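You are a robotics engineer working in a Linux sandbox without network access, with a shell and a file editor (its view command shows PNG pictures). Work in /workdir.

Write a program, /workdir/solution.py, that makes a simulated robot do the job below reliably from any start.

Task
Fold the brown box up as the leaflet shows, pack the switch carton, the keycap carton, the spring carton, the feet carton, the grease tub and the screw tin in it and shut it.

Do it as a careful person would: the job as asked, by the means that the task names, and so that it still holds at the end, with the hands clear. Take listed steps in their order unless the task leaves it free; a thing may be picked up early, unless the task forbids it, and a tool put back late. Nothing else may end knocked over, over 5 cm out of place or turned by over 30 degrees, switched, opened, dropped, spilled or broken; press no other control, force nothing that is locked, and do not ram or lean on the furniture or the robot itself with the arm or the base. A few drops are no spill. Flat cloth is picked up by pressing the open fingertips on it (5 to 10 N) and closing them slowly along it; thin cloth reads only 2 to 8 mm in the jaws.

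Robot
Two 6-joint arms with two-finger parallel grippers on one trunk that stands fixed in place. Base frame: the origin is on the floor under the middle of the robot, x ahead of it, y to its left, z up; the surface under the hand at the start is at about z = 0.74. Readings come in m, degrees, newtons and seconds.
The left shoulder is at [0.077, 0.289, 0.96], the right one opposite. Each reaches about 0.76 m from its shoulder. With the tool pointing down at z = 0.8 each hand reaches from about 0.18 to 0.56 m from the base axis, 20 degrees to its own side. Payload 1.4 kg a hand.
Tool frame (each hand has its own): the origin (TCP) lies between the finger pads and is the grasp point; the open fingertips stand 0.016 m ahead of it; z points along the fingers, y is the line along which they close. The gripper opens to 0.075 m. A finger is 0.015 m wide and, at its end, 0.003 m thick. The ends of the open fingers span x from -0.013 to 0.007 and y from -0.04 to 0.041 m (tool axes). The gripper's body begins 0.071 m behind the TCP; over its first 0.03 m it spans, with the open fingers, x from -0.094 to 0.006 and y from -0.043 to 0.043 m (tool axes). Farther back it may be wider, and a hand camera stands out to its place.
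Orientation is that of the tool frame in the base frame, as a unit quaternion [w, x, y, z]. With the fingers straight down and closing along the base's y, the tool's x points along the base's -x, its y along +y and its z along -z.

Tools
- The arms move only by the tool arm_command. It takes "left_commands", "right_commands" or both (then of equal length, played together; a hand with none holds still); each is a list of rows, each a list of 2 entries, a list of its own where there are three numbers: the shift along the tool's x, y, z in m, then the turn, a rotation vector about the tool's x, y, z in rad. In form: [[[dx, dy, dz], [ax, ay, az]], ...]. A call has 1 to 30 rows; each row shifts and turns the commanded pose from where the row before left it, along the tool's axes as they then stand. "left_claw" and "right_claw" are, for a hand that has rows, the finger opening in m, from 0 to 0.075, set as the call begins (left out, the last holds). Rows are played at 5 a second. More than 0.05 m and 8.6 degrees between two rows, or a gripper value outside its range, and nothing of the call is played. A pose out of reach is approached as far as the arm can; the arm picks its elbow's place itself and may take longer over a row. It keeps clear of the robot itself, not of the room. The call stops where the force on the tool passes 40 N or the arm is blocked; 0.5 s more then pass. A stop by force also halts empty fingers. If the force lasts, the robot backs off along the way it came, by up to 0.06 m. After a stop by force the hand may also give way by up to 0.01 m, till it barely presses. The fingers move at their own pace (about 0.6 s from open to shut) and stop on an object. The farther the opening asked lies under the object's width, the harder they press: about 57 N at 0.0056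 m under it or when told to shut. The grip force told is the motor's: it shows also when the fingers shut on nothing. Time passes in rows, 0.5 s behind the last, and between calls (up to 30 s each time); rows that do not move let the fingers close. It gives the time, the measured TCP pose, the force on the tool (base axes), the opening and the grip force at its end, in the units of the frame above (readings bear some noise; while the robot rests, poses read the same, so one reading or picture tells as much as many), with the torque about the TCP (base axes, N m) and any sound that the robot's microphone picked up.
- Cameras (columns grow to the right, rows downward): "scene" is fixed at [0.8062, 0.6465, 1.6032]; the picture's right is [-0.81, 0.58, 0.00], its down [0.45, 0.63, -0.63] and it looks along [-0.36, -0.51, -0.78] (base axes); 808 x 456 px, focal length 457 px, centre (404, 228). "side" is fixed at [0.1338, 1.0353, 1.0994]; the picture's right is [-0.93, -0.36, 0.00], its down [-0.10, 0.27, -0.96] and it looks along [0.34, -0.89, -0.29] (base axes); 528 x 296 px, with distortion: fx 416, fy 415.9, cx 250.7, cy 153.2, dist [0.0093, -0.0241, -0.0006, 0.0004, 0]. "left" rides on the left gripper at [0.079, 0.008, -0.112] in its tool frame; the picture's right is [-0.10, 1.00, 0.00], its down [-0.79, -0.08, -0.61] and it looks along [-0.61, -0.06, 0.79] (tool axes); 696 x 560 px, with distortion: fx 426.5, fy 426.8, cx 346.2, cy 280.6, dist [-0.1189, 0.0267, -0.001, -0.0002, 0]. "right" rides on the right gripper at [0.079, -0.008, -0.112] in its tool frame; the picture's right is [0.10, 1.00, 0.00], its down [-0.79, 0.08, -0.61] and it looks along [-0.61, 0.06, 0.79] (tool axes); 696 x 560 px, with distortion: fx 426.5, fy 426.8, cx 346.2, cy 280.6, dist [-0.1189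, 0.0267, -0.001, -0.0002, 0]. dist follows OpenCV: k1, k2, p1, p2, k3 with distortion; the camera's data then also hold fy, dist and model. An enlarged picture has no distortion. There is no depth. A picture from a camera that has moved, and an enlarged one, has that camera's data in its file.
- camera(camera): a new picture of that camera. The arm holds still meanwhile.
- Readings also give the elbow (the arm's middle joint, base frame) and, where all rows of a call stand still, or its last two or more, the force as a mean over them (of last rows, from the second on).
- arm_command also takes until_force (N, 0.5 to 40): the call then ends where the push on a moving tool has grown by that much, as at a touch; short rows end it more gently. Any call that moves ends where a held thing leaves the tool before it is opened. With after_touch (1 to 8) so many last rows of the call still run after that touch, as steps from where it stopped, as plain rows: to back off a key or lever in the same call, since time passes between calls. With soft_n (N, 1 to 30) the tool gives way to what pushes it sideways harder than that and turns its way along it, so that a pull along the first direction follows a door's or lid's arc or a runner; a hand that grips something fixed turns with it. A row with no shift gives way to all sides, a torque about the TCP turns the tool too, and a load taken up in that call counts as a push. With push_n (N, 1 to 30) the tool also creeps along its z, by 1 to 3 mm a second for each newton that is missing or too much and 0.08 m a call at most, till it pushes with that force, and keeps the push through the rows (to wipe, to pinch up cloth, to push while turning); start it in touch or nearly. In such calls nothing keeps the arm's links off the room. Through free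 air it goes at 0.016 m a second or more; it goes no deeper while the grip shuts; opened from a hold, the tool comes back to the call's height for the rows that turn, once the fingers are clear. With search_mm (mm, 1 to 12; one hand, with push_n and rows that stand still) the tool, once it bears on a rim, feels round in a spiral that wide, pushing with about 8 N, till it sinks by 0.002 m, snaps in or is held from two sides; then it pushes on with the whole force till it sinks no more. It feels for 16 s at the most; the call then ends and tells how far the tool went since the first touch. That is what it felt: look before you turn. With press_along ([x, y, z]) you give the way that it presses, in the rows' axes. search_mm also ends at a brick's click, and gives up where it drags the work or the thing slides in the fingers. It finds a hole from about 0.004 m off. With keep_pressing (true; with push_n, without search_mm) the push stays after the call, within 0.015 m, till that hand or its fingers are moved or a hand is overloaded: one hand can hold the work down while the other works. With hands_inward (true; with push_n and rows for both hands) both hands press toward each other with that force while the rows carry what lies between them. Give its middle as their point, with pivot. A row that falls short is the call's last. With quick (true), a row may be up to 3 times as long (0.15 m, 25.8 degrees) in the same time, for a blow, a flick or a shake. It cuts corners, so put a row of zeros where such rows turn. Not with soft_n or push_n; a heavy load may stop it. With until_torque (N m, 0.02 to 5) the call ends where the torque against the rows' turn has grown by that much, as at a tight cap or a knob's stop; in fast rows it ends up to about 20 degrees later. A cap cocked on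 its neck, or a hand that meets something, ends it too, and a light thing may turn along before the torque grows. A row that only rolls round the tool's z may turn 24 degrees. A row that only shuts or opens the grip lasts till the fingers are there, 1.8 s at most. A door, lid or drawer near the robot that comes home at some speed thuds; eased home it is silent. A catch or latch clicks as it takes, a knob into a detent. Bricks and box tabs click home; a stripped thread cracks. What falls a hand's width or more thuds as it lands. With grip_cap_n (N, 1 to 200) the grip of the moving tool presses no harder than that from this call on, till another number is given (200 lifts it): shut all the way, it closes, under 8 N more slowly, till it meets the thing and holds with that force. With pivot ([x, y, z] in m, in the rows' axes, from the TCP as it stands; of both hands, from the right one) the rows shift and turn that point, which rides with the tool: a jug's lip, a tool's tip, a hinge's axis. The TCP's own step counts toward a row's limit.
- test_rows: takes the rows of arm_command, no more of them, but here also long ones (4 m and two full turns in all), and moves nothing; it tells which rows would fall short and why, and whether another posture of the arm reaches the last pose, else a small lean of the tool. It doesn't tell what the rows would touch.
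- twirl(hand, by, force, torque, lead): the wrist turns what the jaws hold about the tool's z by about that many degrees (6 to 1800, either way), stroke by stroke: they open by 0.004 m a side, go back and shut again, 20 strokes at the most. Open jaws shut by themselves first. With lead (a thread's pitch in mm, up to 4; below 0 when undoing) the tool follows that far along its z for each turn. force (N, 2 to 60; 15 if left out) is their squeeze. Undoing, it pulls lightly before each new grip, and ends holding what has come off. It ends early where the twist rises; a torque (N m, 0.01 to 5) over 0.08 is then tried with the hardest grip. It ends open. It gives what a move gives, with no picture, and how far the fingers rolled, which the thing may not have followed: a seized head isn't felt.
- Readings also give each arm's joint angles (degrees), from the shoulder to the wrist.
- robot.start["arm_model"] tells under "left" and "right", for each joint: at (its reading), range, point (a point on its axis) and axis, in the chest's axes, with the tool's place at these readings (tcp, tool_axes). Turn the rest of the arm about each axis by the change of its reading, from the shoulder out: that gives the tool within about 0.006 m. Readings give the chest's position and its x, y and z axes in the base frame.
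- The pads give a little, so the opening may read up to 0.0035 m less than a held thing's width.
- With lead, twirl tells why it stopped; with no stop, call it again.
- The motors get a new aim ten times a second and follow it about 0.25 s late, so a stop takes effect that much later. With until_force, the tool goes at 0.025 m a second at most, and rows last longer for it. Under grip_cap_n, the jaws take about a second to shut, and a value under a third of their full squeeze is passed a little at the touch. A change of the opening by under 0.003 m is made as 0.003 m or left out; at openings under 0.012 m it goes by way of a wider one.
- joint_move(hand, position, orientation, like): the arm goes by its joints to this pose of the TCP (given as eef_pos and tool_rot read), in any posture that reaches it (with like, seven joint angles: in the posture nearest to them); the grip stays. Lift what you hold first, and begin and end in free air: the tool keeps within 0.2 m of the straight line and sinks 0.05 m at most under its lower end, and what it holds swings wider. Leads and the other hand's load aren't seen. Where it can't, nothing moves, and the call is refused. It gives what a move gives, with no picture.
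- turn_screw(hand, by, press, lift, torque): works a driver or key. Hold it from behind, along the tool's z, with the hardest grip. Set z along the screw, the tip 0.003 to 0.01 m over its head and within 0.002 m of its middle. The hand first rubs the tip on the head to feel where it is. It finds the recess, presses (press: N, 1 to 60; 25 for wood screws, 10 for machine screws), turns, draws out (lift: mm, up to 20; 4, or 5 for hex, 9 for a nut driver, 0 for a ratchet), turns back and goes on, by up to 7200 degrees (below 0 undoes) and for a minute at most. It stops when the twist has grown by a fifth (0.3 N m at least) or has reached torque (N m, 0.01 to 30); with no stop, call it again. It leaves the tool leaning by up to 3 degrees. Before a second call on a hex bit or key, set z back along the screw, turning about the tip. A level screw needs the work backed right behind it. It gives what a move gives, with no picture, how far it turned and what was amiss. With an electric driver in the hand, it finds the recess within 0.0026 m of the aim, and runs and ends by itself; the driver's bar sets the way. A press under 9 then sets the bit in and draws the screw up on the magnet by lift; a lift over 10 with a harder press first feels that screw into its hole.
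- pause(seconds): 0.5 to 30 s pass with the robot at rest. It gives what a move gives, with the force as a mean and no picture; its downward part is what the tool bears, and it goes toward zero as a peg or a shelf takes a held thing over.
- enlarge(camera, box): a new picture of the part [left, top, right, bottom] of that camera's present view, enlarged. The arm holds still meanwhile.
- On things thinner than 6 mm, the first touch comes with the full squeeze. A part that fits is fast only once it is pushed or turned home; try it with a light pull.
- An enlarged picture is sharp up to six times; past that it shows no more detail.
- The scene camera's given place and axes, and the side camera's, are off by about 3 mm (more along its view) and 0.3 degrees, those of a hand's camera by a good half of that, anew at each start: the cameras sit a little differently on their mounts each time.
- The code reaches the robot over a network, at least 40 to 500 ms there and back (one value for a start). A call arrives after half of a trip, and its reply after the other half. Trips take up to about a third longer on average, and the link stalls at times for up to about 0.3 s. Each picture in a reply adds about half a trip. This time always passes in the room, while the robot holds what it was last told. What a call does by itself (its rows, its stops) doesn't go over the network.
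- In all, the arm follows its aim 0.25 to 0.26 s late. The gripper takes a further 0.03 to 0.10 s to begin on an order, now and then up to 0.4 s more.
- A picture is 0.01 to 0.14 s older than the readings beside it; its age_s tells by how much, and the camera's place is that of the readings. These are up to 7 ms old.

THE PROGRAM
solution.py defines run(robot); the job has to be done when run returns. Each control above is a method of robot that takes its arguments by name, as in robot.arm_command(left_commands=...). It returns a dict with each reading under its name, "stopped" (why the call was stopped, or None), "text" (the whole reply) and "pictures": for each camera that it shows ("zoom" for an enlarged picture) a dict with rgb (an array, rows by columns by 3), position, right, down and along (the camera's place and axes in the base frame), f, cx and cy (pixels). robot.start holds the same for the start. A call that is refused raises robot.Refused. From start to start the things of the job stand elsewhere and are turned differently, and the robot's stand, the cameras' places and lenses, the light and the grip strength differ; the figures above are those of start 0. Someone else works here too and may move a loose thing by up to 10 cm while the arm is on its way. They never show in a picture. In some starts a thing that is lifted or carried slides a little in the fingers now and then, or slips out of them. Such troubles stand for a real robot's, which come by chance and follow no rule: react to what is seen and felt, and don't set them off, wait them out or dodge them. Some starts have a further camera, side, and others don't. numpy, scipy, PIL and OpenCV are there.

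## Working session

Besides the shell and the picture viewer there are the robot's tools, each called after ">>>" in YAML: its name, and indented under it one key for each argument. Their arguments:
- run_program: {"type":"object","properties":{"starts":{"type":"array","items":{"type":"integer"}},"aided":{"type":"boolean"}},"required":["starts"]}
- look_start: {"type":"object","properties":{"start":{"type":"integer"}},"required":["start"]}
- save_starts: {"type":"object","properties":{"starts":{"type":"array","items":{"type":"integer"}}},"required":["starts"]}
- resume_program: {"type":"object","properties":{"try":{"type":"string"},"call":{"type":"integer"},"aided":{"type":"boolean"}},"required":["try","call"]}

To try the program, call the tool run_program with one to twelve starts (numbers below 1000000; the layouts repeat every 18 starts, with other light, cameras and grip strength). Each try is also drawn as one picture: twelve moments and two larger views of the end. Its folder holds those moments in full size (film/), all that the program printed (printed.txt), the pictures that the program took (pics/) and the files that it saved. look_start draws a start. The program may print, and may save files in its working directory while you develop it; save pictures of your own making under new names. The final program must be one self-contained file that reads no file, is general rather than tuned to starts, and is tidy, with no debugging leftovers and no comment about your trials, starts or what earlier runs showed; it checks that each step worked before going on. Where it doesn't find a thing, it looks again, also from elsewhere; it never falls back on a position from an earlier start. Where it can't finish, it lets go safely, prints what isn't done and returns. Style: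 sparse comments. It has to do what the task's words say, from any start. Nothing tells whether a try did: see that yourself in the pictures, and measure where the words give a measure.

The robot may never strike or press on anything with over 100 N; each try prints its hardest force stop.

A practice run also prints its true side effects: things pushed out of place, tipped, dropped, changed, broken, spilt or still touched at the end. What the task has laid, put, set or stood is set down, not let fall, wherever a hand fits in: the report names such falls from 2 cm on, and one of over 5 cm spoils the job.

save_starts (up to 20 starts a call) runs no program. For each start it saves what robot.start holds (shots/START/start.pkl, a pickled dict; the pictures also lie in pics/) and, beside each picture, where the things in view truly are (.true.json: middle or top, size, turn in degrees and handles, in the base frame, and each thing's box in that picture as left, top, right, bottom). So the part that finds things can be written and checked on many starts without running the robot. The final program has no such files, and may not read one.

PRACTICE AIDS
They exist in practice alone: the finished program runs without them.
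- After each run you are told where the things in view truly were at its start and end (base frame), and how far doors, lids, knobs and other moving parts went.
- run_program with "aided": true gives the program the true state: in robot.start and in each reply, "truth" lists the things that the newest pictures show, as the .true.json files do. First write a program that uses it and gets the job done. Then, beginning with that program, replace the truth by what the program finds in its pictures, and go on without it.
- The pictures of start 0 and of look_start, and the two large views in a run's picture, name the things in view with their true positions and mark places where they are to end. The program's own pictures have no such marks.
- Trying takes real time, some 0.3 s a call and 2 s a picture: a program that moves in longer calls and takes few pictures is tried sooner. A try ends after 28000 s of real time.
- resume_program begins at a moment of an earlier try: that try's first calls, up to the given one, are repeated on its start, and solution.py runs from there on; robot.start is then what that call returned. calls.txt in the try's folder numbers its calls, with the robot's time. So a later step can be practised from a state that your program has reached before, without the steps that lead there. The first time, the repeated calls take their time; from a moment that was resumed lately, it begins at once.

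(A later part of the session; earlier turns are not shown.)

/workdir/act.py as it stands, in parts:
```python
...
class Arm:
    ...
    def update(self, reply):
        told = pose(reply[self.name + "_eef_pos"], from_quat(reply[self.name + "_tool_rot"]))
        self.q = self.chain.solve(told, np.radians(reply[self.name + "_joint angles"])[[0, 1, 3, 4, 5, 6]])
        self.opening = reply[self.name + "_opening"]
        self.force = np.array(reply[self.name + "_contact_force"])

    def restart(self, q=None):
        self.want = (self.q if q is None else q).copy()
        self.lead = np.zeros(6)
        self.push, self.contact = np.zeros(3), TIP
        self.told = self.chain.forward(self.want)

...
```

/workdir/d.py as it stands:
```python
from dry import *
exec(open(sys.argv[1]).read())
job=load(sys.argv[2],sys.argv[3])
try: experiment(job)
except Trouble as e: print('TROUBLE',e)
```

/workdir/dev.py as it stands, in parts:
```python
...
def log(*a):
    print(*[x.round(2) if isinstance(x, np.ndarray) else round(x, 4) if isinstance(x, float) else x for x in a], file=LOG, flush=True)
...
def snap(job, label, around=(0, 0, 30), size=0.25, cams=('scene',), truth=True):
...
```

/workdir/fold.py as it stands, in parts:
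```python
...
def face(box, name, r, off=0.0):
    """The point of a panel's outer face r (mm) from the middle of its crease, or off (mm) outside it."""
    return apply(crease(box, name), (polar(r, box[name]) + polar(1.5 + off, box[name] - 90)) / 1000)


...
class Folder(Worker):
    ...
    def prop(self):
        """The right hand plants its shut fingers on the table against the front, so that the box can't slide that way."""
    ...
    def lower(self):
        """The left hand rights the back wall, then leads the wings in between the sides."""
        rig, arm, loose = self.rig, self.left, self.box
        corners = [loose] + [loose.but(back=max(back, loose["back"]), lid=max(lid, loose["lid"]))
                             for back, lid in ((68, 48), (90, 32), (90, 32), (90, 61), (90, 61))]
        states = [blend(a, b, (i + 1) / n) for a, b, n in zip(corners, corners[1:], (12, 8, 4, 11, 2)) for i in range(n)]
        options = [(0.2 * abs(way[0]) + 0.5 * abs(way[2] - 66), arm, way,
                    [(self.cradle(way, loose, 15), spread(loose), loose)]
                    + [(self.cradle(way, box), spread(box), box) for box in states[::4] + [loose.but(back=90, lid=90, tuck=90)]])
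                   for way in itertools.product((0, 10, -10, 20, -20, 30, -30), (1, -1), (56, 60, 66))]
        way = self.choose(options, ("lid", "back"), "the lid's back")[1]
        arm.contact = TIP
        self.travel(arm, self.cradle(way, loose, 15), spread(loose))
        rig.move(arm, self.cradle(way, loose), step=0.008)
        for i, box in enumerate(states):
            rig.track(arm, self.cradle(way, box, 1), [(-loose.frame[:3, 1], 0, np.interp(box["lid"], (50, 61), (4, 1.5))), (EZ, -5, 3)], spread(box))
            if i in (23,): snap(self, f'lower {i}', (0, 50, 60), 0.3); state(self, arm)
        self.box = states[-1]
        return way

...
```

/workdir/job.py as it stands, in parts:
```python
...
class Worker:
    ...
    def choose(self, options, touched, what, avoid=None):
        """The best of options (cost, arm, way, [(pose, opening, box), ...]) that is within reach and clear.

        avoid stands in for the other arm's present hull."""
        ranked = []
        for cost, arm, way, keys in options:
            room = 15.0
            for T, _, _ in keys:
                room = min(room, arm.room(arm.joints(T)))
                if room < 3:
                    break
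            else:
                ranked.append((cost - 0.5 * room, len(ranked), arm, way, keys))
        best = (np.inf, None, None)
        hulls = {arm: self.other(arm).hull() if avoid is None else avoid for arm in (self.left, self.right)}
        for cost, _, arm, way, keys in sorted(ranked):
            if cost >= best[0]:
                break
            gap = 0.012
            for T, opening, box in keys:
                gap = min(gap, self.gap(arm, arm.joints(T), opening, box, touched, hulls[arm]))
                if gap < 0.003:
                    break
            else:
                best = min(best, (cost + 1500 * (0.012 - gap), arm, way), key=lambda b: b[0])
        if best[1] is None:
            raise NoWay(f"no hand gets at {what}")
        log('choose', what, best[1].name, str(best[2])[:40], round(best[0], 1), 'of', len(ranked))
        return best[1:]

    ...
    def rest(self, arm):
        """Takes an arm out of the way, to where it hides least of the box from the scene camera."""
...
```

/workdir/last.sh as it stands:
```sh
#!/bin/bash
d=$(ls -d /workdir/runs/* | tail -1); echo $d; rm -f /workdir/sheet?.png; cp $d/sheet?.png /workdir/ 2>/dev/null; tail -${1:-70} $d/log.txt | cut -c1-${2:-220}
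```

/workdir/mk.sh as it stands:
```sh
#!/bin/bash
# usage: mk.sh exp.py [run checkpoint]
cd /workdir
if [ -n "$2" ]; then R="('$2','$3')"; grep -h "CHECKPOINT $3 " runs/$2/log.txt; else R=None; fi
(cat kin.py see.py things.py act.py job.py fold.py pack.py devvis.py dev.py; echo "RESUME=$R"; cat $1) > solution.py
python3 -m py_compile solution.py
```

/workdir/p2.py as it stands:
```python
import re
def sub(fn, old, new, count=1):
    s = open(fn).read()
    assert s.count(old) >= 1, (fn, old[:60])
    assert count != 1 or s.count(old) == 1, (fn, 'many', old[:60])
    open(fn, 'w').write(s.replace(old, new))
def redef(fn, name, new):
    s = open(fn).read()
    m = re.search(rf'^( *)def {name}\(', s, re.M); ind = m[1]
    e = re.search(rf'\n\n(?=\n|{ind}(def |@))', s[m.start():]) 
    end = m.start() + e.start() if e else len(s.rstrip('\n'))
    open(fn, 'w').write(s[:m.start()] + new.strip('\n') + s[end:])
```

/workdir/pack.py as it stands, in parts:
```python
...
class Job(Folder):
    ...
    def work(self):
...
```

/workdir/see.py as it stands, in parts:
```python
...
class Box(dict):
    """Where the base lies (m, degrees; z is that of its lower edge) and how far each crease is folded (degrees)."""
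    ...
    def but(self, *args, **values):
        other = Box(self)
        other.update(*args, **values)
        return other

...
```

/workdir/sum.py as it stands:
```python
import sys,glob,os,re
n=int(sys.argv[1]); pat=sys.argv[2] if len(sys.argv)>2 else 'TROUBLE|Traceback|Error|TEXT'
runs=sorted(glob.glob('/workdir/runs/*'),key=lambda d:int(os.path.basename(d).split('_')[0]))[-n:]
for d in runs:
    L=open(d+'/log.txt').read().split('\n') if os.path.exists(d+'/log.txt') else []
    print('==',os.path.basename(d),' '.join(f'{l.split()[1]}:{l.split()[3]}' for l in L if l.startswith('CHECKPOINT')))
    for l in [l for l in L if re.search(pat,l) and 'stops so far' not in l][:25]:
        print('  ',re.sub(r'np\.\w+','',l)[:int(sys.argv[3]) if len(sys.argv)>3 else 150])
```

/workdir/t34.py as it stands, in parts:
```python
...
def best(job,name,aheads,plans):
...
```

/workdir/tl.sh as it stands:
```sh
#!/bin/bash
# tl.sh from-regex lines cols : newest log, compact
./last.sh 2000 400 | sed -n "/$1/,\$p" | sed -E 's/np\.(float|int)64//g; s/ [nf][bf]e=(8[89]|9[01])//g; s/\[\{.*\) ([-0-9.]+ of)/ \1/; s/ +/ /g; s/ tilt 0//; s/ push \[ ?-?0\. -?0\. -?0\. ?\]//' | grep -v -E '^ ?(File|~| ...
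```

```bash
cd /workdir && for r in 078_start4 078_start6 078_start7 080_start5 080_start9 080_start10 082_start8; do echo $r; sed -n '/CHECKPOINT 3/,/CHECKPOINT 6/p' runs/$r/log.txt | grep -E "^look.*back=|\] tuck|choose the tuck" | sed -E 's/np\.(float|int)64//g; s/\[\{.*\) ([-0-9.]+ of)/ \1/; s/rim=82.*inner=98\/9.//; s/ +/ /g' | cut -c1-170; done
```

```text
078_start4
look 438 0.67/285 err 1.1 -5.7 -1.1 back=-1/? lid=-1/? tuck=-1/?
choose the tuck panel left ((24, 0, -30, 1), 24, [{'x': ( 5.5 of 123
look 460 0.73/225 0.45/96 [-0.6 -0.1 1.8] err 3.4 -8.1 -0.9 back=35/? lid=31/? tuck=7/6
choose the tuck panel left ((24, 25, -30, 1), 0, [{'x': ( 0.3 of 189
[20] tuck | x 0.4151 y 0.1170 yaw 13.5 z 0.742 tilt 0 inner=92 front=90 rim=89 tuck=110 nfe=90 ffe=90 lid=27 near wing=89
look 546 0.65/186 0.61/83 [ 0.1 -0.2 1.8] err 2.8 -8.2 -0.7 back=33/? lid=24/? tuck=76/?
078_start6
look 489 0.61/267 err -12.3 -0.6 0.1 back=-1/? lid=-2/? tuck=0/? nbe=96/89
choose the tuck panel left ((24, 25, -30, 1), 24, [{'x': 4.8 of 135
look 512 0.73/113 0.63/161 [-1.9 -0.8 1.1] err -12.3 -3.6 -0.2 back=34/? lid=29/? tuck=7/? nbe=96/90
choose the tuck panel left ((24, 25, -30, 1), 0, [{'x': ( -3.2 of 276
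[26] tuck | x 0.4294 y 0.1113 yaw 12.2 z 0.741 tilt 0 inner=93 front=90 rim=88 tuck=107 nfe=90 ffe=90 lid=34 near wing=88
look 617 0.77/77 0.60/124 [-0.6 -0.2 0.9] err -12.1 -5.1 0.2 back=24/? lid=31/? tuck=62/? nbe=96/89
078_start7
look 475 0.69/284 err -12.3 5.7 0.8 back=-1/? lid=-1/? tuck=-0/?
choose the tuck panel left ((24, 0, -45, 1), 10, [{'x': ( 1.5 of 138
look 499 0.70/215 0.59/162 [-1.5 0.9 -1.5] err -15.4 1.9 0.1 back=33/? lid=30/? tuck=-0/?
choose the tuck panel left ((24, 0, -15, 1), 0, [{'x': (0 -3.6 of 282
[24] tuck | x 0.4343 y 0.1051 yaw 11.1 z 0.742 tilt 0 tuck=109 inner=92 front=90 rim=89 ffe=90 lid=28 far=89 nfe=90
look 588 0.58/235 0.55/164 [-1.1 1. -0.8] err -13.3 1.9 0.9 back=19/? lid=27/? tuck=68/?
080_start5
look 479 0.63/276 err -18.8 8.9 0.3 back=-1/? lid=-1/? tuck=-1/?
choose the tuck panel left ((24, 0, -45, 1), 17, [{'x': ( 3.2 of 135
look 501 0.69/233 0.77/147 [-1. 0.2 0.7] err -17.0 5.5 -0.2 back=36/? lid=30/? tuck=2/?
look 529 0.65/216 0.66/102 0.66/192 [-0.5 -0.3 -0.7] err -15.8 5.9 0.5 rim=82/88 back=32/? lid=36/32 tuck=-1/2 near wing=2/1 far wing=3/1
choose the tuck panel left ((24, 0, -15, 1), 0, [{'x': (0 0.0 of 273
[25] tuck | x 0.4390 y 0.1018 yaw 12.1 z 0.741 tilt 0 inner=92 front=90 tuck=107 rim=88 nfe=90 lid=33 ffe=90 near wing=88
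look 616 0.65/264 0.51/161 [-1.3 0.3 -0.3] err -17.9 5.8 0.5 back=18/? lid=30/? tuck=68/?
080_start9
look 473 0.61/163 err -9.2 1.5 -0.0 back=-0/? lid=1/? tuck=1/?
choose the tuck panel left ((24, 0, -45, 1), 10, [{'x': ( 2.0 of 135
look 494 0.66/163 0.65/120 [-0.2 0.4 0. ] err -12.2 1.3 -1.3 back=37/? lid=27/? tuck=-3/1
choose the tuck panel left ((24, 25, -30, 1), 0, [{'x': ( -3.2 of 276
[22] tuck | x 0.4286 y 0.1097 yaw 12.2 z 0.741 tilt 0 inner=93 front=90 rim=87 tuck=110 nfe=90 ffe=90 lid=25 near wing=88
look 575 0.59/151 0.17/81 [-0.1 0. 0.2] err -12.6 -0.3 -0.7 back=24/? lid=30/? tuck=60/65
080_start10
look 459 0.59/159 err -19.5 0.4 -0.1 back=-0/? lid=1/? tuck=1/?
choose the tuck panel left ((24, 0, -45, 1), 10, [{'x': ( 1.5 of 144
look 480 0.75/154 0.69/166 [-1.5 -0.9 0.3] err -17.6 -0.1 -0.4 back=43/? lid=19/? tuck=-1/?
choose the tuck panel left ((24, 0, -15, 1), 0, [{'x': (0 -3.6 of 282
[23] tuck | x 0.4369 y 0.1117 yaw 12.7 z 0.741 tilt 0 inner=92 front=90 rim=89 tuck=110 nfe=90 lid=22 ffe=90 near wing=87
look 565 0.62/170 0.62/194 [-1.8 -0.7 0.3] err -16.7 -5.4 0.1 back=24/? lid=17/? tuck=61/?
082_start8
look 469 0.61/285 err -2.7 14.1 1.1 back=-1/? lid=-2/? tuck=-0/? nbe=101/89
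choose the tuck panel left ((24, 0, -45, 1), 10, [{'x': ( 2.3 of 126
look 492 0.75/219 0.66/152 [ 0.6 -0.5 1.6] err -0.1 9.6 1.5 back=38/? lid=24/? tuck=2/1
choose the tuck panel left ((24, 0, -30, 1), 0, [{'x': (0 -2.1 of 276
[9] tuck | x 0.4191 y 0.0948 yaw 10.6 z 0.741 tilt 0 inner=92 front=90 tuck=108 rim=89 nfe=90 lid=32 ffe=90 far wing=93
look 581 0.64/250 0.75/137 [ 0.1 0.3 -0.3] err 0.6 10.7 1.6 back=12/? lid=29/? tuck=65/?
```

```bash
cd /workdir && cat > e91.py <<'EOF'
def experiment(job):
    job.box.update(y=0.11)
    job.rest(job.left); job.prop()
    import copy
    b0=Box(job.box); q=job.left.q.copy()
    for back,lid in ((12,28),(24,17),(12,22),(8,22),(20,10),(5,18)):
        job.box=b0.but(back=back,lid=lid); job.left.q=q.copy(); job.left.restart(); print(back,lid)
        try: job.lower()
        except Trouble as e: print(e)
EOF
python3 d.py e91.py 082_start8 12 | cut -c1-210 | grep -v route; grep -n "def spread" -A3 fold.py; grep -n "def cradle" -A6 fold.py
```

```text
choose the foot of the box right (0, 1, 40) 5.9 of 16
12 28
    left (-10, 1, 56) [31 33 33 32 31 31 32 32 37 45 45 42] -1:card/body -1:card/fingers 27 46 45 37 32 30 27 26 26 25
    left (-20, 1, 56) [30 30 30 30 31 32 32 32 38 44 44 48] -1:card/fingers -1:card/fingers 27 45 46 38 34 33 31 30 29 28
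    left (-10, 1, 60) [29 30 30 28 28 28 28 28 37 45 45 42] -0:card/body -1:card/fingers 30 43 42 35 30 28 27 26 26 25
    left (-30, 1, 56) [27 27 28 30 33 33 32 32 32 32 32 38] -1:card/fingers -1:card/fingers 27 45 47 39 35 34 32 32 32 30
no hand gets at the lid's back
24 17
choose the lid's back left (-10, 1, 66) 1.0 of 12
12 22
    left (-10, 1, 56) [31 33 33 32 31 31 32 32 37 45 45 42] -1:card/body -1:card/fingers 23 46 45 37 32 30 27 26 26 25
    left (-20, 1, 56) [30 30 30 30 31 32 32 32 38 44 44 48] -1:card/fingers -1:card/fingers 23 45 46 38 34 33 31 30 29 28
    left (-10, 1, 60) [29 30 30 28 28 28 28 28 37 45 45 42] -1:card/body -1:card/body 28 43 42 35 30 28 27 26 26 25
    left (-30, 1, 56) [27 27 28 30 33 33 32 32 32 32 32 38] -1:card/fingers -1:card/fingers 23 45 47 39 35 34 32 32 32 30
no hand gets at the lid's back
8 22
    left (-10, 1, 56) [31 33 33 32 31 31 32 32 37 45 45 42] -5:fingers/table -1:card/body 20 45 45 37 32 30 27 26 26 25
    left (-20, 1, 56) [31 30 30 30 31 32 32 32 38 44 44 48] -5:fingers/table -1:card/fingers 20 45 46 38 34 33 31 30 29 28
    left (-10, 1, 60) [29 30 30 29 28 28 28 28 37 45 45 42] -6:fingers/table -1:card/fingers 25 42 42 35 30 28 27 26 26 25
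    left (-30, 1, 56) [27 27 28 30 33 33 32 32 32 32 32 38] -6:fingers/table -1:card/fingers 20 44 47 39 35 34 32 32 32 30
no hand gets at the lid's back
20 10
    left (-10, 1, 56) [31 33 33 32 31 31 32 32 37 45 45 42] -1:card/body -1:card/fingers 20 46 45 37 32 30 27 26 26 25
    left (-20, 1, 56) [30 30 30 30 31 32 32 32 38 44 44 48] -1:card/body -1:card/body 20 46 46 38 34 33 31 30 29 28
    left (-10, 1, 60) [29 30 30 28 28 28 28 28 37 45 45 42] -1:card/fingers -1:card/fingers 25 44 42 35 30 28 27 26 26 25
    left (-30, 1, 56) [27 27 28 30 33 33 32 32 32 32 32 38] -1:card/fingers -1:card/fingers 20 45 47 39 35 34 32 32 32 30
no hand gets at the lid's back
5 18
    left (-10, 1, 56) [31 32 34 32 31 31 32 32 37 45 45 42] -15:fingers/table -1:card/fingers 14 45 45 37 32 30 27 26 26 25
    left (-20, 1, 56) [31 30 30 30 31 32 32 32 38 44 44 48] -15:fingers/table -1:card/fingers 14 44 46 38 34 33 31 30 29 28
    left (-10, 1, 60) [29 30 30 29 28 28 28 28 37 45 45 42] -16:fingers/table -1:card/body 20 42 42 35 30 28 27 26 26 25
    left (-30, 1, 56) [27 27 28 29 33 33 32 32 32 32 32 38] -16:fingers/table -1:card/fingers 14 44 47 39 35 34 32 32 32 30
no hand gets at the lid's back
44:def spread(box):
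45-    """How wide the jaws that cradle the lid can be, with the lower finger above the table."""
46-    return 0.004 * round(np.interp(box["back"] + box["lid"], (35, 75), (8, 17)))
47-
615:    def cradle(self, way, box, off=0.0):
616-        """The pose with one fingertip on the lid and the other, if the hand can lean that far, behind the back wall."""
617-        upper = face(box, "lid", 67 - 10 * math.cos(math.radians(box["lid"])), off)
618-        span = (upper - face(box, "back", 43, off)) @ box.frame[:3, :3]
619-        return self.poke(upper, -min(way[2], math.degrees(math.atan2(span[2], -span[1]))), way, spread(box))
620-
621-    def lower(self):
```

```bash
cd /workdir && python3 - <<'EOF'
from p2 import *
sub('fold.py', """        upper = face(box, "lid", 67 - 10 * math.cos(math.radians(box["lid"])), off)
""", """        r = max(67 - 10 * math.cos(math.radians(box["lid"])), np.interp(box["back"] + box["lid"], (45, 105), (128, 55)))
        upper = face(box, "lid", r, off)
""")
sub('fold.py', "(35, 75), (8, 17))", "(22, 42), (8, 17))")
sub('e91.py', "(5,18))", "(5,18),(35,30),(50,50),(52,45))")
EOF
python3 d.py e91.py 082_start8 12 | cut -c1-210 | grep -v route
```

```text
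choose the foot of the box right (0, 1, 40) 5.9 of 16
12 28
    left (-20, 1, 56) [29 31 30 30 31 32 32 32 38 44 44 48] 9 -1:card/fingers 14 50 46 38 34 33 31 30 29 28
    left (-30, 1, 56) [28 27 28 30 33 33 32 32 32 32 32 38] 7 -1:card/fingers 9 50 47 39 35 34 32 32 32 30
    left (-20, 1, 60) [24 27 27 26 27 28 28 28 38 44 44 48] 11 -1:card/fingers 18 48 43 36 32 31 31 30 29 28
    left (-30, 1, 60) [25 24 24 26 29 30 31 32 32 32 32 38] 9 -1:card/fingers 13 47 44 37 33 33 32 32 32 30
no hand gets at the lid's back
24 17
    left (-20, 1, 56) [28 31 30 30 31 32 32 32 38 44 44 48] 9 -1:card/fingers 15 52 46 38 34 33 31 30 29 28
    left (-30, 1, 56) [27 27 28 30 33 33 32 32 32 32 32 38] 8 -0:card/fingers 10 51 47 39 35 34 32 32 32 30
    left (-30, 1, 60) [25 24 24 26 29 30 31 32 32 32 32 38] 10 -0:card/fingers 14 48 44 37 33 33 32 32 32 30
    left (-20, 1, 60) [24 27 26 26 27 28 28 28 38 44 44 48] 11 -1:card/fingers 18 49 43 36 32 31 31 30 29 28
no hand gets at the lid's back
12 22
    left (-20, 1, 56) [29 30 30 30 31 32 32 32 38 44 44 48] 5:card/fingers -1:card/fingers 11 49 46 38 34 33 31 30 29 28
    left (-30, 1, 56) [28 27 27 30 33 33 32 32 32 32 32 38] 5:card/fingers -1:card/fingers 9 47 47 39 35 34 32 32 32 30
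    left (-30, 1, 60) [25 24 24 26 29 30 31 32 32 32 32 38] 7 -1:card/fingers 11 49 44 37 33 33 32 32 32 30
    left (-20, 1, 60) [24 25 27 26 27 28 28 28 38 44 44 48] 8 -1:card/fingers 15 50 43 36 32 31 31 30 29 28
no hand gets at the lid's back
8 22
    left (-20, 1, 56) [29 30 30 30 31 32 32 32 38 44 44 48] 3:card/fingers -1:card/fingers 9 47 46 38 34 33 31 30 29 28
    left (-30, 1, 56) [28 27 27 30 33 33 32 32 32 32 32 38] 3:card/fingers -1:card/fingers 6 45 47 39 35 34 32 32 32 30
    left (-20, 1, 60) [24 25 27 26 27 28 28 28 38 44 44 48] 5:card/fingers -1:card/fingers 12 50 43 36 32 31 31 30 29 28
    left (-30, 1, 60) [25 25 24 26 29 30 31 32 32 32 32 38] 5:card/fingers -1:card/fingers 10 49 44 37 33 33 32 32 32 30
no hand gets at the lid's back
20 10
    left (-20, 1, 56) [29 29 30 30 31 32 32 32 38 44 44 48] 3:card/fingers -1:card/fingers 9 47 46 38 34 33 31 30 29 28
    left (-30, 1, 56) [28 27 27 30 33 33 32 32 32 32 32 38] 3:card/fingers -1:card/fingers 6 45 47 39 35 34 32 32 32 30
    left (-30, 1, 60) [25 24 24 26 29 30 31 32 32 32 32 38] 5:card/fingers -1:card/fingers 10 49 44 37 33 33 32 32 32 30
    left (-20, 1, 60) [23 24 27 26 27 28 28 28 38 44 44 48] 5:card/fingers -1:card/fingers 12 52 43 36 32 31 31 30 29 28
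no hand gets at the lid's back
5 18
    left (-20, 1, 56) [29 30 30 30 31 32 32 32 38 44 44 48] -0:card/fingers -1:card/fingers 5:card/fingers 44 46 38 34 33 31 30 29 28
    left (-30, 1, 56) [28 28 27 30 33 33 32 32 32 32 32 38] 1:card/fingers -1:card/fingers 4:card/fingers 42 47 39 35 34 32 32 32 30
    left (-20, 1, 60) [25 24 27 26 27 28 28 28 38 44 44 48] 2:card/fingers -1:card/fingers 8 49 43 36 32 31 31 30 29 28
    left (-30, 1, 60) [25 25 24 26 29 30 31 32 32 32 32 38] 2:card/fingers -1:card/fingers 7 46 44 37 33 33 32 32 32 30
no hand gets at the lid's back
35 30
choose the lid's back left (-10, 1, 66) -3.8 of 11
50 50
choose the lid's back left (0, 1, 66) -6.8 of 14
52 45
choose the lid's back left (0, 1, 66) -6.3 of 13
```

```bash
cd /workdir && python3 - <<'EOF'
from p2 import *
sub('fold.py', '''way = self.choose(options, ("lid", "back"), "the lid's back")[1]''', '''way = self.choose(options, ("back", "lid", "tuck"), "the lid's back")[1]''')
sub('fold.py', "(45, 105), (128, 55))", "(45, 105), (136, 55))")
sub('fold.py', "        for i, box in enumerate(states):\n", "        snap(self, 'lower', (0, 100, 60), 0.4)\n        for i, box in enumerate(states):\n")
sub('fold.py', "if i in (23,):", "if i in (5, 11, 23):")
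EOF
python3 d.py e91.py 082_start8 12 | cut -c1-210 | grep -v route; cat > e92.py <<'EOF'
def experiment(job):
    job.work()
    snap(job,'end',size=0.4)
EOF
./mk.sh all.py 082_start8 12
```

```text
choose the foot of the box right (0, 1, 40) 5.9 of 16
12 28
choose the lid's back left (-20, 1, 66) -2.5 of 8
24 17
choose the lid's back left (-20, 1, 66) -2.5 of 8
12 22
choose the lid's back left (-20, 1, 66) -2.1 of 8
8 22
choose the lid's back left (-20, 1, 66) -2.1 of 8
20 10
choose the lid's back left (-20, 1, 66) -1.9 of 8
5 18
choose the lid's back left (-20, 1, 66) -1.4 of 8
35 30
choose the lid's back left (-20, 1, 66) -3.5 of 10
50 50
choose the lid's back left (0, 1, 66) -6.7 of 14
52 45
choose the lid's back left (0, 1, 66) -6.3 of 13
CHECKPOINT 12 call 727
```

>>> resume_program:
  try: "082_start8"
  call: 727
  aided: true

```text
start 8: the program ran to its end; ended at 1820 s after 140 calls; force stops 0; side effects: none; picture: runs/083_start8/film.png
truly, at the start (base frame, m): brown box middle [0.481, 0.198, 0.741], turned 18.0 degrees; switch carton middle [0.391, -0.085, 0.762], turned -86.0 degrees; brown box inside top [0.481, 0.2, 0.743], turned 18.0 degrees; keycap carton middle [0.491, -0.158, 0.763], turned -86.0 degrees; spring carton middle [0.581, -0.072, 0.761], turned -86.0 degrees; feet carton middle [0.397, -0.165, 0.761], turned -86.0 degrees; grease tub middle [0.486, -0.078, 0.762], turned -86.0 degrees; screw tin middle [0.586, -0.152, 0.761], turned -86.0 degrees; brown box left side middle [0.359, 0.159, 0.741], turned to 0.0 degrees (shut 90.0, open 0.0); brown box left front ear middle [0.393, 0.057, 0.741], turned to -0.0 degrees (shut 90.0, open 0.0); brown box left back ear middle [0.326, 0.261, 0.741],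 turned to 0.0 degrees (shut 90.0, open 0.0); brown box front wall middle [0.515, 0.095, 0.741], turned to -0.0 degrees (shut 90.0, open 0.0); brown box wall top middle [0.524, 0.067, 0.741], turned to -0.0 degrees (shut 90.0, open 0.0); brown box inner wall middle [0.533, 0.039, 0.741], turned to -0.0 degrees (shut 90.0, open 0.0); brown box back wall middle [0.448, 0.301, 0.741], turned to -0.0 degrees (shut 90.0, open 0.0); brown box left lid wing middle [0.303, 0.366, 0.741], turned to 0.0 degrees (shut 90.0, open 0.0)
truly, at the end (base frame, m): brown box middle [0.384, 0.086, 0.741], turned -6.0 degrees; switch carton middle [0.428, 0.114, 0.753], turned -96.0 degrees; brown box inside top [0.384, 0.088, 0.743], turned -6.0 degrees; keycap carton middle [0.329, 0.127, 0.754], turned -97.0 degrees; spring carton middle [0.388, 0.121, 0.752], turned -96.0 degrees; feet carton middle [0.327, 0.068, 0.752], turned -5.0 degrees; grease tub middle [0.43, 0.062, 0.753], turned -1.0 degrees; screw tin middle [0.386, 0.069, 0.752], turned -136.0 degrees; brown box wall top middle [0.375, 0.008, 0.795], turned to 87.7 degrees (shut 90.0, open 0.0); brown box left front ear middle [0.303, 0.016, 0.768], turned to 89.6 degrees (shut 90.0, open 0.0); brown box front wall middle [0.375, 0.005, 0.768], turned to 89.5 degrees (shut 90.0, open 0.0); spare parts board middle [0.489, -0.118, 0.746], turned -86.0 degrees; brown box inner wall middle [0.376, 0.012, 0.769], turned to 91.5 degrees (shut 90.0, open 0.0); brown box lid flap middle [0.376, 0.017, 0.773], turned to 87.6 degrees (shut 90.0, open 0.0); brown box right front ear middle [0.447, 0.0, 0.768], turned to 89.6 degrees (shut 90.0, open 0.0); brown box lid middle [0.385, 0.093, 0.795], turned to 92.1 degrees (shut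 90.0, open 0.0)
truly, parts that move: brown box left side turns from 90 (shut) to 0 (open) degrees: 0 at the start, 0 to 90.6 on the way, 89.1 at the end; brown box left front ear turns from 90 (shut) to 0 (open) degrees: -0 at the start, -0 to 100.7 on the way, 89.6 at the end; brown box left back ear turns from 90 (shut) to 0 (open) degrees: 0 at the start, 0 to 93 on the way, 89.6 at the end; brown box front wall turns from 90 (shut) to 0 (open) degrees: -0 at the start, -0.1 to 90.9 on the way, 89.5 at the end; brown box wall top turns from 90 (shut) to 0 (open) degrees: -0 at the start, -0.2 to 97.2 on the way, 87.7 at the end; brown box inner wall turns from 90 (shut) to 0 (open) degrees: -0 at the start, -0 to 111.9 on the way, 91.5 at the end; brown box back wall turns from 90 (shut) to 0 (open) degrees: -0 at the start, -0.7 to 90.5 on the way, 87.6 at the end; brown box left lid wing turns from 90 (shut) to 0 (open) degrees: 0 at the start, 0 to 151.6 on the way, 89.5 at the end
Trouble shutting the box: no hand gets at the foot of the box.
The box is folded, packed and shut.
```

```bash
cd /workdir && ./tl.sh . 50 170
```

```text
/workdir/runs/083_start8
TROUBLE shutting the box no hand gets at the foot of the box
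[0] trouble | x 0.3815 y 0.0909 yaw -5.3 z 0.741 rim=88 inner=91 front=90 near=89 far=89
 left tip [-116.1 303.7 252.6] lag [11.3 -3.4 -2.6] F [ 0. -0.2 0. ] open 26.3 grip None
 right tip [ -3.2 -17.6 88.2] lag [0.8 0.4 0.3] F [-0.5 -0.1 -1. ] open 75.1 grip None
choose a place to look from left [[-0.2531 0.8884 0.383 0.27 ]
 [ 0. -6.5 of 356
choose a place to look from right [[-0.1228 -0.9848 0.1228 0.3 ]
 [-0. -3.2 of 354
look 742 0.62/265 0.63/237 0.49/211 [-1. 0.2 -0.7] err -1.4 9.1 0.8 rim=82/88 back=11/? lid=29/28 tuck=62/62 nbe=101/90
choose the foot of the box right (0, 1, 50) -7.0 of 16
look 745 0.74/96 0.47/99 [ 1. -0.2 2.3] err 0.3 7.9 1.4 rim=82/88 inner=98/91
choose the lid's back left (-20, 1, 66) -3.5 of 8
[1] lower | x 0.3815 y 0.0909 yaw -5.3 z 0.741 front=90 inner=91 rim=88 tuck=62 lid=28 far wing=93
[2] lower 5 | x 0.3814 y 0.0898 yaw -5.5 z 0.741 front=90 inner=91 lid=41 rim=88 back=38 far wing=93
 left tip [ 8.7 158.1 92.2] lag [8.7 0.8 0.8] push [-0. -0.2 1.4] F [ 1. 2.4 -0.6] open 68.1 grip 0.1
[3] lower 11 | x 0.3809 y 0.0879 yaw -5.3 z 0.741 front=90 inner=91 rim=88 back=67 lid=47
 left tip [ 7.3 91.4 74.3] lag [7.3 0.4 0.9] push [ 0. -0.8 1.6] F [ 2. 2.4 -1.4] open 68.1 grip 0.3
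[4] lower 23 | x 0.3811 y 0.0876 yaw -5.7 z 0.742 front=90 inner=91 rim=88 back=87 lid=38
 left tip [ 8.3 67.7 73.4] lag [ 8.3 -0.5 -0.3] push [-0. -2. 1.9] F [ 0.7 3.5 -0.7] open 68.1 grip 0.5
choose the tuck right (0, 1) -7.5 of 5
[5] tucking | x 0.3840 y 0.0870 yaw -6.3 z 0.741 tuck=124 back=86 lid=66 rim=88 inner=92 front=90
 right tip [ -2.2 -50.1 94.1] lag [-2.2 1. -1.2] push [-0. 2.4 0.9] F [-0.4 -3. 0.7] open 0.0 grip 42.6
 left tip [12.4 56. 66.2] lag [12.4 0.2 0.7] push [ 0. -2.4 0.7] F [0.5 2.8 1.7] open 68.1 grip 0.4
[6] tucking | x 0.3840 y 0.0868 yaw -6.3 z 0.741 tuck=110 rim=88 inner=92 front=90 back=88 lid=79
 right tip [ -1.4 -66.9 57.8] lag [-1.4 0.1 -0.1] push [0. 0.6 0.4] F [ 0.2 -1. -0.1] open 0.0 grip 42.2
 left tip [12. 50.9 58.4] lag [12. 0.7 1.3] push [ 0. -1.2 -2.1] F [-1.1 2.2 3.8] open 68.1 grip 0.1
 left tip [12.2 49.3 49.4] lag [12.2 1.3 0.6] push [ 0. 0. -0.5] F [-1.8 1.4 3.6] open 68.1 grip 0.1
choose a place to look from right [[-0.5987 -0.7915 0.1228 0.3 ]
 [-0. -8.5 of 356
astray ['lid'] [ 67.38 115. ] [ 94.38 140. ]
look 866 0.60/92 0.82/48 [1. 0.4 2.9] err -1.8 9.6 1.4 rim=82/88 inner=98/92 back=88/? lid=100/92 tuck=90/88
CHECKPOINT 13 call 866
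[7] end | x 0.3838 y 0.0862 yaw -6.3 z 0.741 rim=88 front=90 inner=92 tuck=88 lid=92
```

```bash
cd /workdir && python3 - <<'EOF'
from p2 import *
sub('fold.py', "        snap(self, 'lower', (0, 100, 60), 0.4)\n", "")
sub('fold.py', "if i in (5, 11, 23):", "if i in (23,):")
sub('job.py', "log('choose', what, best[1].name, str(best[2])[:40], round", "log('choose', what, best[1].name, ' '.join(str(best[2]).split())[:30], round")
EOF
./mk.sh all.py
```

```text
(no output)
```

>>> run_program:
  starts: [29,30,31,32]
  aided: true

```text
start 29: the program ran to its end; ended at 1615 s after 748 calls; force stops 0; side effects: spare feet was dropped, not set down; feet carton was let fall 8 cm into its place; picture: runs/084_start29/film.png
truly, at the start (base frame, m): brown box middle [0.414, 0.134, 0.741], turned 6.0 degrees; switch carton middle [0.352, -0.121, 0.762], turned -85.0 degrees; brown box inside top [0.414, 0.136, 0.743], turned 6.0 degrees; keycap carton middle [0.454, -0.192, 0.763], turned -85.0 degrees; spring carton middle [0.542, -0.104, 0.761], turned -85.0 degrees; feet carton middle [0.359, -0.201, 0.761], turned -85.0 degrees; grease tub middle [0.447, -0.113, 0.762], turned -85.0 degrees; screw tin middle [0.549, -0.184, 0.761], turned -85.0 degrees; brown box left front ear middle [0.297, 0.014, 0.741], turned to -0.0 degrees (shut 90.0, open 0.0); brown box left side middle [0.286, 0.121, 0.741], turned to -0.0 degrees (shut 90.0, open 0.0); spare parts board middle [0.45, -0.153, 0.746], turned -85.0 degrees; brown box front wall middle [0.425, 0.026, 0.741], turned to -0.0 degrees (shut 90.0, open 0.0); brown box wall top middle [0.427, -0.004, 0.741], turned to -0.0 degrees (shut 90.0, open 0.0); brown box left back ear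 middle [0.276, 0.228, 0.741], turned to 0.0 degrees (shut 90.0, open 0.0); brown box inner wall middle [0.43, -0.033, 0.741], turned to -0.0 degrees (shut 90.0, open 0.0); brown box back wall middle [0.403, 0.242, 0.741], turned to -0.0 degrees (shut 90.0, open 0.0)
truly, at the end (base frame, m): brown box middle [0.393, 0.112, 0.741], turned -3.0 degrees; switch carton middle [0.43, 0.133, 0.753], turned -93.0 degrees; brown box inside top [0.393, 0.114, 0.743], turned -3.0 degrees; keycap carton middle [0.432, 0.082, 0.754], turned 87.0 degrees; spring carton middle [0.38, 0.143, 0.752], turned -93.0 degrees; feet carton middle [0.342, 0.096, 0.752], turned -93.0 degrees; grease tub middle [0.447, -0.113, 0.762], turned -85.0 degrees; screw tin middle [0.549, -0.184, 0.761], turned -85.0 degrees; brown box left lid wing middle [0.306, 0.295, 0.825], turned to 88.7 degrees (shut 90.0, open 0.0); brown box left side middle [0.292, 0.118, 0.768], turned to 90.3 degrees (shut 90.0, open 0.0); brown box left back ear middle [0.326, 0.195, 0.768], turned to 89.8 degrees (shut 90.0, open 0.0); spare parts board middle [0.45, -0.153, 0.746], turned -85.0 degrees; brown box left front ear middle [0.317, 0.038, 0.768], turned to 89.6 degrees (shut 90.0, open 0.0); brown box wall top middle [0.389, 0.034, 0.795], turned to 79.4 degrees (shut 90.0, open 0.0); brown box lid flap middle [0.407, 0.35, 0.881], turned to 64.1 degrees (shut 90.0, open 0.0); brown box lid middle [0.404, 0.301, 0.808], turned to 27.5 degrees (shut 90.0, open 0.0)
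truly, parts that move: brown box left front ear turns from 90 (shut) to 0 (open) degrees: -0 at the start, -27.8 to 151.6 on the way, 89.6 at the end; brown box left side turns from 90 (shut) to 0 (open) degrees: -0 at the start, -0 to 147.6 on the way, 90.3 at the end; brown box front wall turns from 90 (shut) to 0 (open) degrees: -0 at the start, -2.2 to 90.9 on the way, 89.6 at the end; brown box wall top turns from 90 (shut) to 0 (open) degrees: -0 at the start, -0.2 to 98.7 on the way, 79.4 at the end; brown box left back ear turns from 90 (shut) to 0 (open) degrees: 0 at the start, -27.8 to 151.1 on the way, 89.8 at the end; brown box inner wall turns from 90 (shut) to 0 (open) degrees: -0 at the start, -0 to 109.4 on the way, 99.7 at the end; brown box back wall turns from 90 (shut) to 0 (open) degrees: -0 at the start, -1.5 to 15.5 on the way, 15.5 at the end; brown box left lid wing turns from 90 (shut) to 0 (open) degrees: 0 at the start, 0 to 149.7 on the way, 88.7 at the end
Trouble raising the sides: a move was stopped: stopped in row 8 (left hand): the held thing left the tool; the commanded pose is now the measured one.
Trouble making the front wall: no hand gets at the front wall.
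Trouble packing the keycap carton: the keycap carton was missed.
Trouble packing the feet carton: a move was stopped: out of reach.
Trouble packing the grease tub: no hand gets at the grease tub.
Trouble packing the grease tub: no hand gets at the grease tub.
Trouble packing the grease tub: no hand gets at the grease tub.
Trouble packing the grease tub: no hand gets at the grease tub.
Trouble packing the grease tub: no hand gets at the grease tub.
Not done: packing the grease tub, packing the screw tin, shutting the box.

start 30: the program ran to its end; ended at 1613 s after 835 calls; force stops 0; side effects: none; picture: runs/084_start30/film.png
truly, at the start (base frame, m): brown box middle [0.419, 0.158, 0.741], turned 0.0 degrees; switch carton middle [0.383, -0.087, 0.762], turned -89.0 degrees; brown box inside top [0.419, 0.16, 0.743], turned 0.0 degrees; keycap carton middle [0.479, -0.165, 0.763], turned -89.0 degrees; spring carton middle [0.573, -0.084, 0.761], turned -89.0 degrees; feet carton middle [0.384, -0.167, 0.761], turned -89.0 degrees; grease tub middle [0.478, -0.085, 0.762], turned -89.0 degrees; screw tin middle [0.574, -0.164, 0.761], turned -89.0 degrees; brown box left front ear middle [0.291, 0.051, 0.741], turned to -0.0 degrees (shut 90.0, open 0.0); brown box left side middle [0.291, 0.159, 0.741], turned to 0.0 degrees (shut 90.0, open 0.0); brown box front wall middle [0.419, 0.05, 0.741], turned to -0.0 degrees (shut 90.0, open 0.0); brown box wall top middle [0.419, 0.02, 0.741], turned to -0.0 degrees (shut 90.0, open 0.0); brown box left back ear middle [0.292, 0.266, 0.741], turned to 0.0 degrees (shut 90.0, open 0.0); brown box inner wall middle [0.419, -0.009, 0.741], turned to -0.0 degrees (shut 90.0, open 0.0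); brown box back wall middle [0.42, 0.266, 0.741], turned to -0.0 degrees (shut 90.0, open 0.0); brown box left lid wing middle [0.302, 0.373, 0.741], turned to 0.0 degrees (shut 90.0, open 0.0)
truly, at the end (base frame, m): brown box middle [0.374, 0.108, 0.741], turned -4.0 degrees; switch carton middle [0.415, 0.135, 0.753], turned -93.0 degrees; brown box inside top [0.374, 0.109, 0.743], turned -4.0 degrees; keycap carton middle [0.327, 0.134, 0.754], turned 177.0 degrees; spring carton middle [0.372, 0.147, 0.752], turned -95.0 degrees; feet carton middle [0.314, 0.094, 0.752], turned -94.0 degrees; grease tub middle [0.414, 0.087, 0.753], turned -92.0 degrees; screw tin middle [0.366, 0.113, 0.761], turned -43.0 degrees; spare parts board middle [0.479, -0.125, 0.746], turned -89.0 degrees; brown box wall top middle [0.369, 0.029, 0.795], turned to 87.2 degrees (shut 90.0, open 0.0); brown box left back ear middle [0.307, 0.191, 0.768], turned to 89.7 degrees (shut 90.0, open 0.0); brown box left front ear middle [0.297, 0.034, 0.768], turned to 89.6 degrees (shut 90.0, open 0.0); brown box front wall middle [0.369, 0.026, 0.768], turned to 89.5 degrees (shut 90.0, open 0.0); brown box back wall middle [0.379, 0.19, 0.768], turned to 87.7 degrees (shut 90.0, open 0.0); brown box inner wall middle [0.369, 0.033, 0.769], turned to 92.0 degrees (shut 90.0, open 0.0); brown box lid flap middle [0.369, 0.038, 0.771], turned to 87.1 degrees (shut 90.0, open 0.0)
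truly, parts that move: brown box left front ear turns from 90 (shut) to 0 (open) degrees: -0 at the start, -27.8 to 151.6 on the way, 89.6 at the end; brown box left side turns from 90 (shut) to 0 (open) degrees: 0 at the start, 0 to 148.1 on the way, 89.6 at the end; brown box front wall turns from 90 (shut) to 0 (open) degrees: -0 at the start, -1.3 to 90.6 on the way, 89.5 at the end; brown box wall top turns from 90 (shut) to 0 (open) degrees: -0 at the start, -0.1 to 98.7 on the way, 87.2 at the end; brown box left back ear turns from 90 (shut) to 0 (open) degrees: 0 at the start, -27.8 to 151.2 on the way, 89.7 at the end; brown box inner wall turns from 90 (shut) to 0 (open) degrees: -0 at the start, -0 to 111.8 on the way, 92 at the end; brown box back wall turns from 90 (shut) to 0 (open) degrees: -0 at the start, -1.4 to 90.5 on the way, 87.7 at the end; brown box left lid wing turns from 90 (shut) to 0 (open) degrees: 0 at the start, 0 to 148.8 on the way, 88.1 at the end
Trouble packing the screw tin: a move was stopped: stopped in row 8 (right hand): the held thing left the tool; the commanded pose is now the measured one.
Trouble shutting the box: the lid doesn't stay shut.
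The box is folded, packed and shut.

start 31: the program ran to its end; ended at 1762 s after 891 calls; force stops 0; side effects: none; picture: runs/084_start31/film.png
truly, at the start (base frame, m): brown box middle [0.488, 0.189, 0.741], turned 4.0 degrees; switch carton middle [0.353, -0.103, 0.762], turned -83.0 degrees; brown box inside top [0.488, 0.191, 0.743], turned 4.0 degrees; keycap carton middle [0.457, -0.171, 0.763], turned -83.0 degrees; spring carton middle [0.541, -0.08, 0.761], turned -83.0 degrees; feet carton middle [0.363, -0.183, 0.761], turned -83.0 degrees; grease tub middle [0.447, -0.091, 0.762], turned -83.0 degrees; screw tin middle [0.551, -0.159, 0.761], turned -83.0 degrees; brown box left side middle [0.36, 0.18, 0.741], turned to 0.0 degrees (shut 90.0, open 0.0); brown box left front ear middle [0.368, 0.073, 0.741], turned to -0.0 degrees (shut 90.0, open 0.0); spare parts board middle [0.452, -0.131, 0.746], turned -83.0 degrees; brown box left back ear middle [0.353, 0.287, 0.741], turned to 0.0 degrees (shut 90.0, open 0.0); brown box front wall middle [0.496, 0.081, 0.741], turned to -0.0 degrees (shut 90.0, open 0.0); brown box wall top middle [0.498, 0.051, 0.741], turned to -0.0 degrees (shut 90.0, open 0.0); brown box inner wall middle [0.5, 0.022, 0.741], turned to -0.0 degrees (shut 90.0, open 0.0); brown box back wall middle [0.481, 0.297, 0.741], turned to -0.0 degrees (shut 90.0, open 0.0)
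truly, at the end (base frame, m): brown box middle [0.383, 0.1, 0.741], turned -4.0 degrees; switch carton middle [0.426, 0.128, 0.753], turned -95.0 degrees; brown box inside top [0.383, 0.102, 0.743], turned -4.0 degrees; keycap carton middle [0.334, 0.129, 0.754], turned 177.0 degrees; spring carton middle [0.388, 0.127, 0.752], turned -95.0 degrees; feet carton middle [0.324, 0.078, 0.752], turned 86.0 degrees; grease tub middle [0.426, 0.078, 0.753], turned -87.0 degrees; screw tin middle [0.377, 0.085, 0.752], turned -73.0 degrees; brown box wall top middle [0.377, 0.022, 0.795], turned to 87.8 degrees (shut 90.0, open 0.0); brown box front wall middle [0.376, 0.018, 0.768], turned to 89.5 degrees (shut 90.0, open 0.0); brown box inner wall middle [0.377, 0.025, 0.769], turned to 91.5 degrees (shut 90.0, open 0.0); brown box left front ear middle [0.305, 0.027, 0.768], turned to 89.6 degrees (shut 90.0, open 0.0); brown box right front ear middle [0.449, 0.016, 0.768], turned to 89.6 degrees (shut 90.0, open 0.0); brown box left side middle [0.281, 0.108, 0.768], turned to 89.8 degrees (shut 90.0, open 0.0); brown box right side middle [0.484, 0.092, 0.768], turned to 89.1 degrees (shut 90.0, open 0.0); brown box left lid wing middle [0.291, 0.184, 0.856], turned to 88.0 degrees (shut 90.0, open 0.0)
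truly, parts that move: brown box left side turns from 90 (shut) to 0 (open) degrees: 0 at the start, 0 to 150.2 on the way, 89.8 at the end; brown box left front ear turns from 90 (shut) to 0 (open) degrees: -0 at the start, -36.9 to 151.6 on the way, 89.6 at the end; brown box left back ear turns from 90 (shut) to 0 (open) degrees: 0 at the start, -37.2 to 149.8 on the way, 89.3 at the end; brown box front wall turns from 90 (shut) to 0 (open) degrees: -0 at the start, -4.5 to 90.6 on the way, 89.5 at the end; brown box wall top turns from 90 (shut) to 0 (open) degrees: -0 at the start, -0.2 to 98.5 on the way, 87.8 at the end; brown box inner wall turns from 90 (shut) to 0 (open) degrees: -0 at the start, -0.3 to 111.3 on the way, 91.5 at the end; brown box back wall turns from 90 (shut) to 0 (open) degrees: -0 at the start, -1.5 to 90.5 on the way, 51.6 at the end; brown box left lid wing turns from 90 (shut) to 0 (open) degrees: 0 at the start, 0 to 148.2 on the way, 88 at the end
Trouble shutting the box: the lid doesn't stay shut.
Trouble shutting the box: the box doesn't look as expected.
Trouble shutting the box: the box doesn't look as expected.
Trouble shutting the box: the left hand has no free way.
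Trouble shutting the box: the box doesn't look as expected.
Not done: shutting the box.

start 32: the program ran to its end; ended at 1648 s after 871 calls; force stops 0; side effects: none; picture: runs/084_start32/film.png
truly, at the start (base frame, m): brown box middle [0.44, 0.212, 0.741], turned -27.0 degrees; switch carton middle [0.357, -0.118, 0.762], turned -78.0 degrees; brown box inside top [0.44, 0.213, 0.743], turned -27.0 degrees; keycap carton middle [0.466, -0.177, 0.763], turned -78.0 degrees; spring carton middle [0.543, -0.079, 0.761], turned -78.0 degrees; feet carton middle [0.373, -0.196, 0.761], turned -78.0 degrees; grease tub middle [0.45, -0.098, 0.762], turned -78.0 degrees; screw tin middle [0.559, -0.157, 0.761], turned -78.0 degrees; brown box left front ear middle [0.277, 0.174, 0.741], turned to -0.0 degrees (shut 90.0, open 0.0); brown box wall top middle [0.377, 0.088, 0.741], turned to -0.0 degrees (shut 90.0, open 0.0); brown box front wall middle [0.39, 0.115, 0.741], turned to -0.0 degrees (shut 90.0, open 0.0); brown box inner wall middle [0.364, 0.062, 0.741], turned to -0.0 degrees (shut 90.0, open 0.0); brown box left side middle [0.325, 0.27, 0.741], turned to 0.0 degrees (shut 90.0, open 0.0); brown box right front ear middle [0.505, 0.058, 0.741], turned to -0.0 degrees (shut 90.0, open 0.0); spare parts board middle [0.458, -0.138, 0.746], turned -78.0 degrees; brown box right side middle [0.554, 0.153, 0.741], turned to 0.0 degrees (shut 90.0, open 0.0)
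truly, at the end (base frame, m): brown box middle [0.385, 0.099, 0.741], turned -5.0 degrees; switch carton middle [0.43, 0.123, 0.753], turned -94.0 degrees; brown box inside top [0.385, 0.101, 0.743], turned -5.0 degrees; keycap carton middle [0.337, 0.134, 0.754], turned 175.0 degrees; spring carton middle [0.387, 0.132, 0.752], turned -97.0 degrees; feet carton middle [0.326, 0.082, 0.752], turned -8.0 degrees; grease tub middle [0.431, 0.072, 0.753], turned 6.0 degrees; screw tin middle [0.376, 0.085, 0.752], turned 3.0 degrees; spare parts board middle [0.458, -0.138, 0.746], turned -78.0 degrees; brown box wall top middle [0.377, 0.021, 0.795], turned to 86.2 degrees (shut 90.0, open 0.0); brown box left front ear middle [0.305, 0.028, 0.768], turned to 89.6 degrees (shut 90.0, open 0.0); brown box front wall middle [0.377, 0.018, 0.768], turned to 89.5 degrees (shut 90.0, open 0.0); brown box lid flap middle [0.378, 0.029, 0.775], turned to 88.1 degrees (shut 90.0, open 0.0); brown box inner wall middle [0.378, 0.025, 0.769], turned to 93.0 degrees (shut 90.0, open 0.0); brown box right front ear middle [0.449, 0.015, 0.768], turned to 89.6 degrees (shut 90.0, open 0.0); brown box lid middle [0.385, 0.107, 0.796], turned to 91.5 degrees (shut 90.0, open 0.0)
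truly, parts that move: brown box left front ear turns from 90 (shut) to 0 (open) degrees: -0 at the start, -18.7 to 151.7 on the way, 89.6 at the end; brown box wall top turns from 90 (shut) to 0 (open) degrees: -0 at the start, -0.2 to 97.9 on the way, 86.2 at the end; brown box front wall turns from 90 (shut) to 0 (open) degrees: -0 at the start, -1.3 to 90.7 on the way, 89.5 at the end; brown box inner wall turns from 90 (shut) to 0 (open) degrees: -0 at the start, -0.7 to 117.7 on the way, 93 at the end; brown box left side turns from 90 (shut) to 0 (open) degrees: 0 at the start, 0 to 144.3 on the way, 89.1 at the end; brown box right front ear turns from 90 (shut) to 0 (open) degrees: -0 at the start, -29 to 148.2 on the way, 89.6 at the end; brown box right side turns from 90 (shut) to 0 (open) degrees: 0 at the start, 0 to 148.4 on the way, 89.1 at the end; brown box left back ear turns from 90 (shut) to 0 (open) degrees: 0 at the start, -18.9 to 151.4 on the way, 89.7 at the end
Trouble packing the screw tin: the screw tin was missed.
The box is folded, packed and shut.
```

```bash
cd /workdir && python3 sum.py 4 'TROUBLE|Traceback|Error|TEXT|\] end'
```

```text
== 084_start32 0:35 near:128 1:202 2:291 rolled:423 3:457 4:496 5:554 6:585 7:618 8:639 9:660 10:683 11:705 12:749 13:870
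      TEXT 443 heard: click, click
   TROUBLE packing the screw tin the screw tin was missed
   [26] end | x 0.3847 y 0.0991 yaw -5.2 z 0.741 tilt 0 rim=86 nfe=90 front=90 tuck=88 inner=93 ffe=90 lid=92
== 084_start30 0:35 near:101 1:172 2:258 rolled:391 3:423 4:465 5:523 6:551 7:587 8:606 9:628 10:645 11:667 12:701 13:834
      TEXT 411 heard: click, click
      TEXT 686 stopped in row 8 (right hand): the held thing left the tool; the commanded pose is now the measured one
   TROUBLE packing the screw tin a move was stopped: stopped in row 8 (right hand): the held thing left the tool; the commanded pose is now the measured 
   TROUBLE shutting the box the lid doesn't stay shut
   [26] end | x 0.3739 y 0.1077 yaw -3.5 z 0.741 tilt 0 rim=87 nbe=90 nfe=90 front=90 back=88 inner=92 tuck=87
== 084_start29 0:35 near:127 1:200 2:300 rolled:431 3:450 4:483 5:540 6:568 7:605 8:650 9:674 10:703
      TEXT 61 stopped in row 8 (left hand): the held thing left the tool; the commanded pose is now the measured one
   TROUBLE raising the sides a move was stopped: stopped in row 8 (left hand): the held thing left the tool; the commanded pose is now the measured one
   TROUBLE making the front wall no hand gets at the front wall
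   TROUBLE packing the keycap carton the keycap carton was missed
      TEXT 689 right hand out of reach, approached as far as the arm can: row 2 (row 2: the arm would meet the other arm; short by 0.017 m and 1.0 degree
   TROUBLE packing the feet carton a move was stopped: out of reach
   TROUBLE packing the grease tub no hand gets at the grease tub
   TROUBLE packing the grease tub no hand gets at the grease tub
   TROUBLE packing the grease tub no hand gets at the grease tub
   TROUBLE packing the grease tub no hand gets at the grease tub
   TROUBLE packing the grease tub no hand gets at the grease tub
   [30] end | x 0.3932 y 0.1120 yaw -3.3 z 0.741 tilt 0 near wing=89 near=90 nbe=90 nfe=90 rim=79 tuck=64 lid=28
== 084_start31 0:29 near:97 1:171 2:259 rolled:392 3:426 4:467 5:525 6:553 7:586 8:608 9:629 10:650 11:670 12:690
      TEXT 73 left hand out of reach, approached as far as the arm can: row 7 (row 7: the arm would meet the robot's body; short by 0.005 m and 3.0 degre
      TEXT 412 heard: click, click
   TROUBLE shutting the box the lid doesn't stay shut
   TROUBLE shutting the box the box doesn't look as expected
   TROUBLE shutting the box the box doesn't look as expected
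   TROUBLE shutting the box the left hand has no free way
   TROUBLE shutting the box the box doesn't look as expected
   [29] end | x 0.3828 y 0.0998 yaw -4.6 z 0.741 tilt 0 rim=88 front=90 inner=92 nfe=90 ffe=90 near=90 far=89 near wing=88
```

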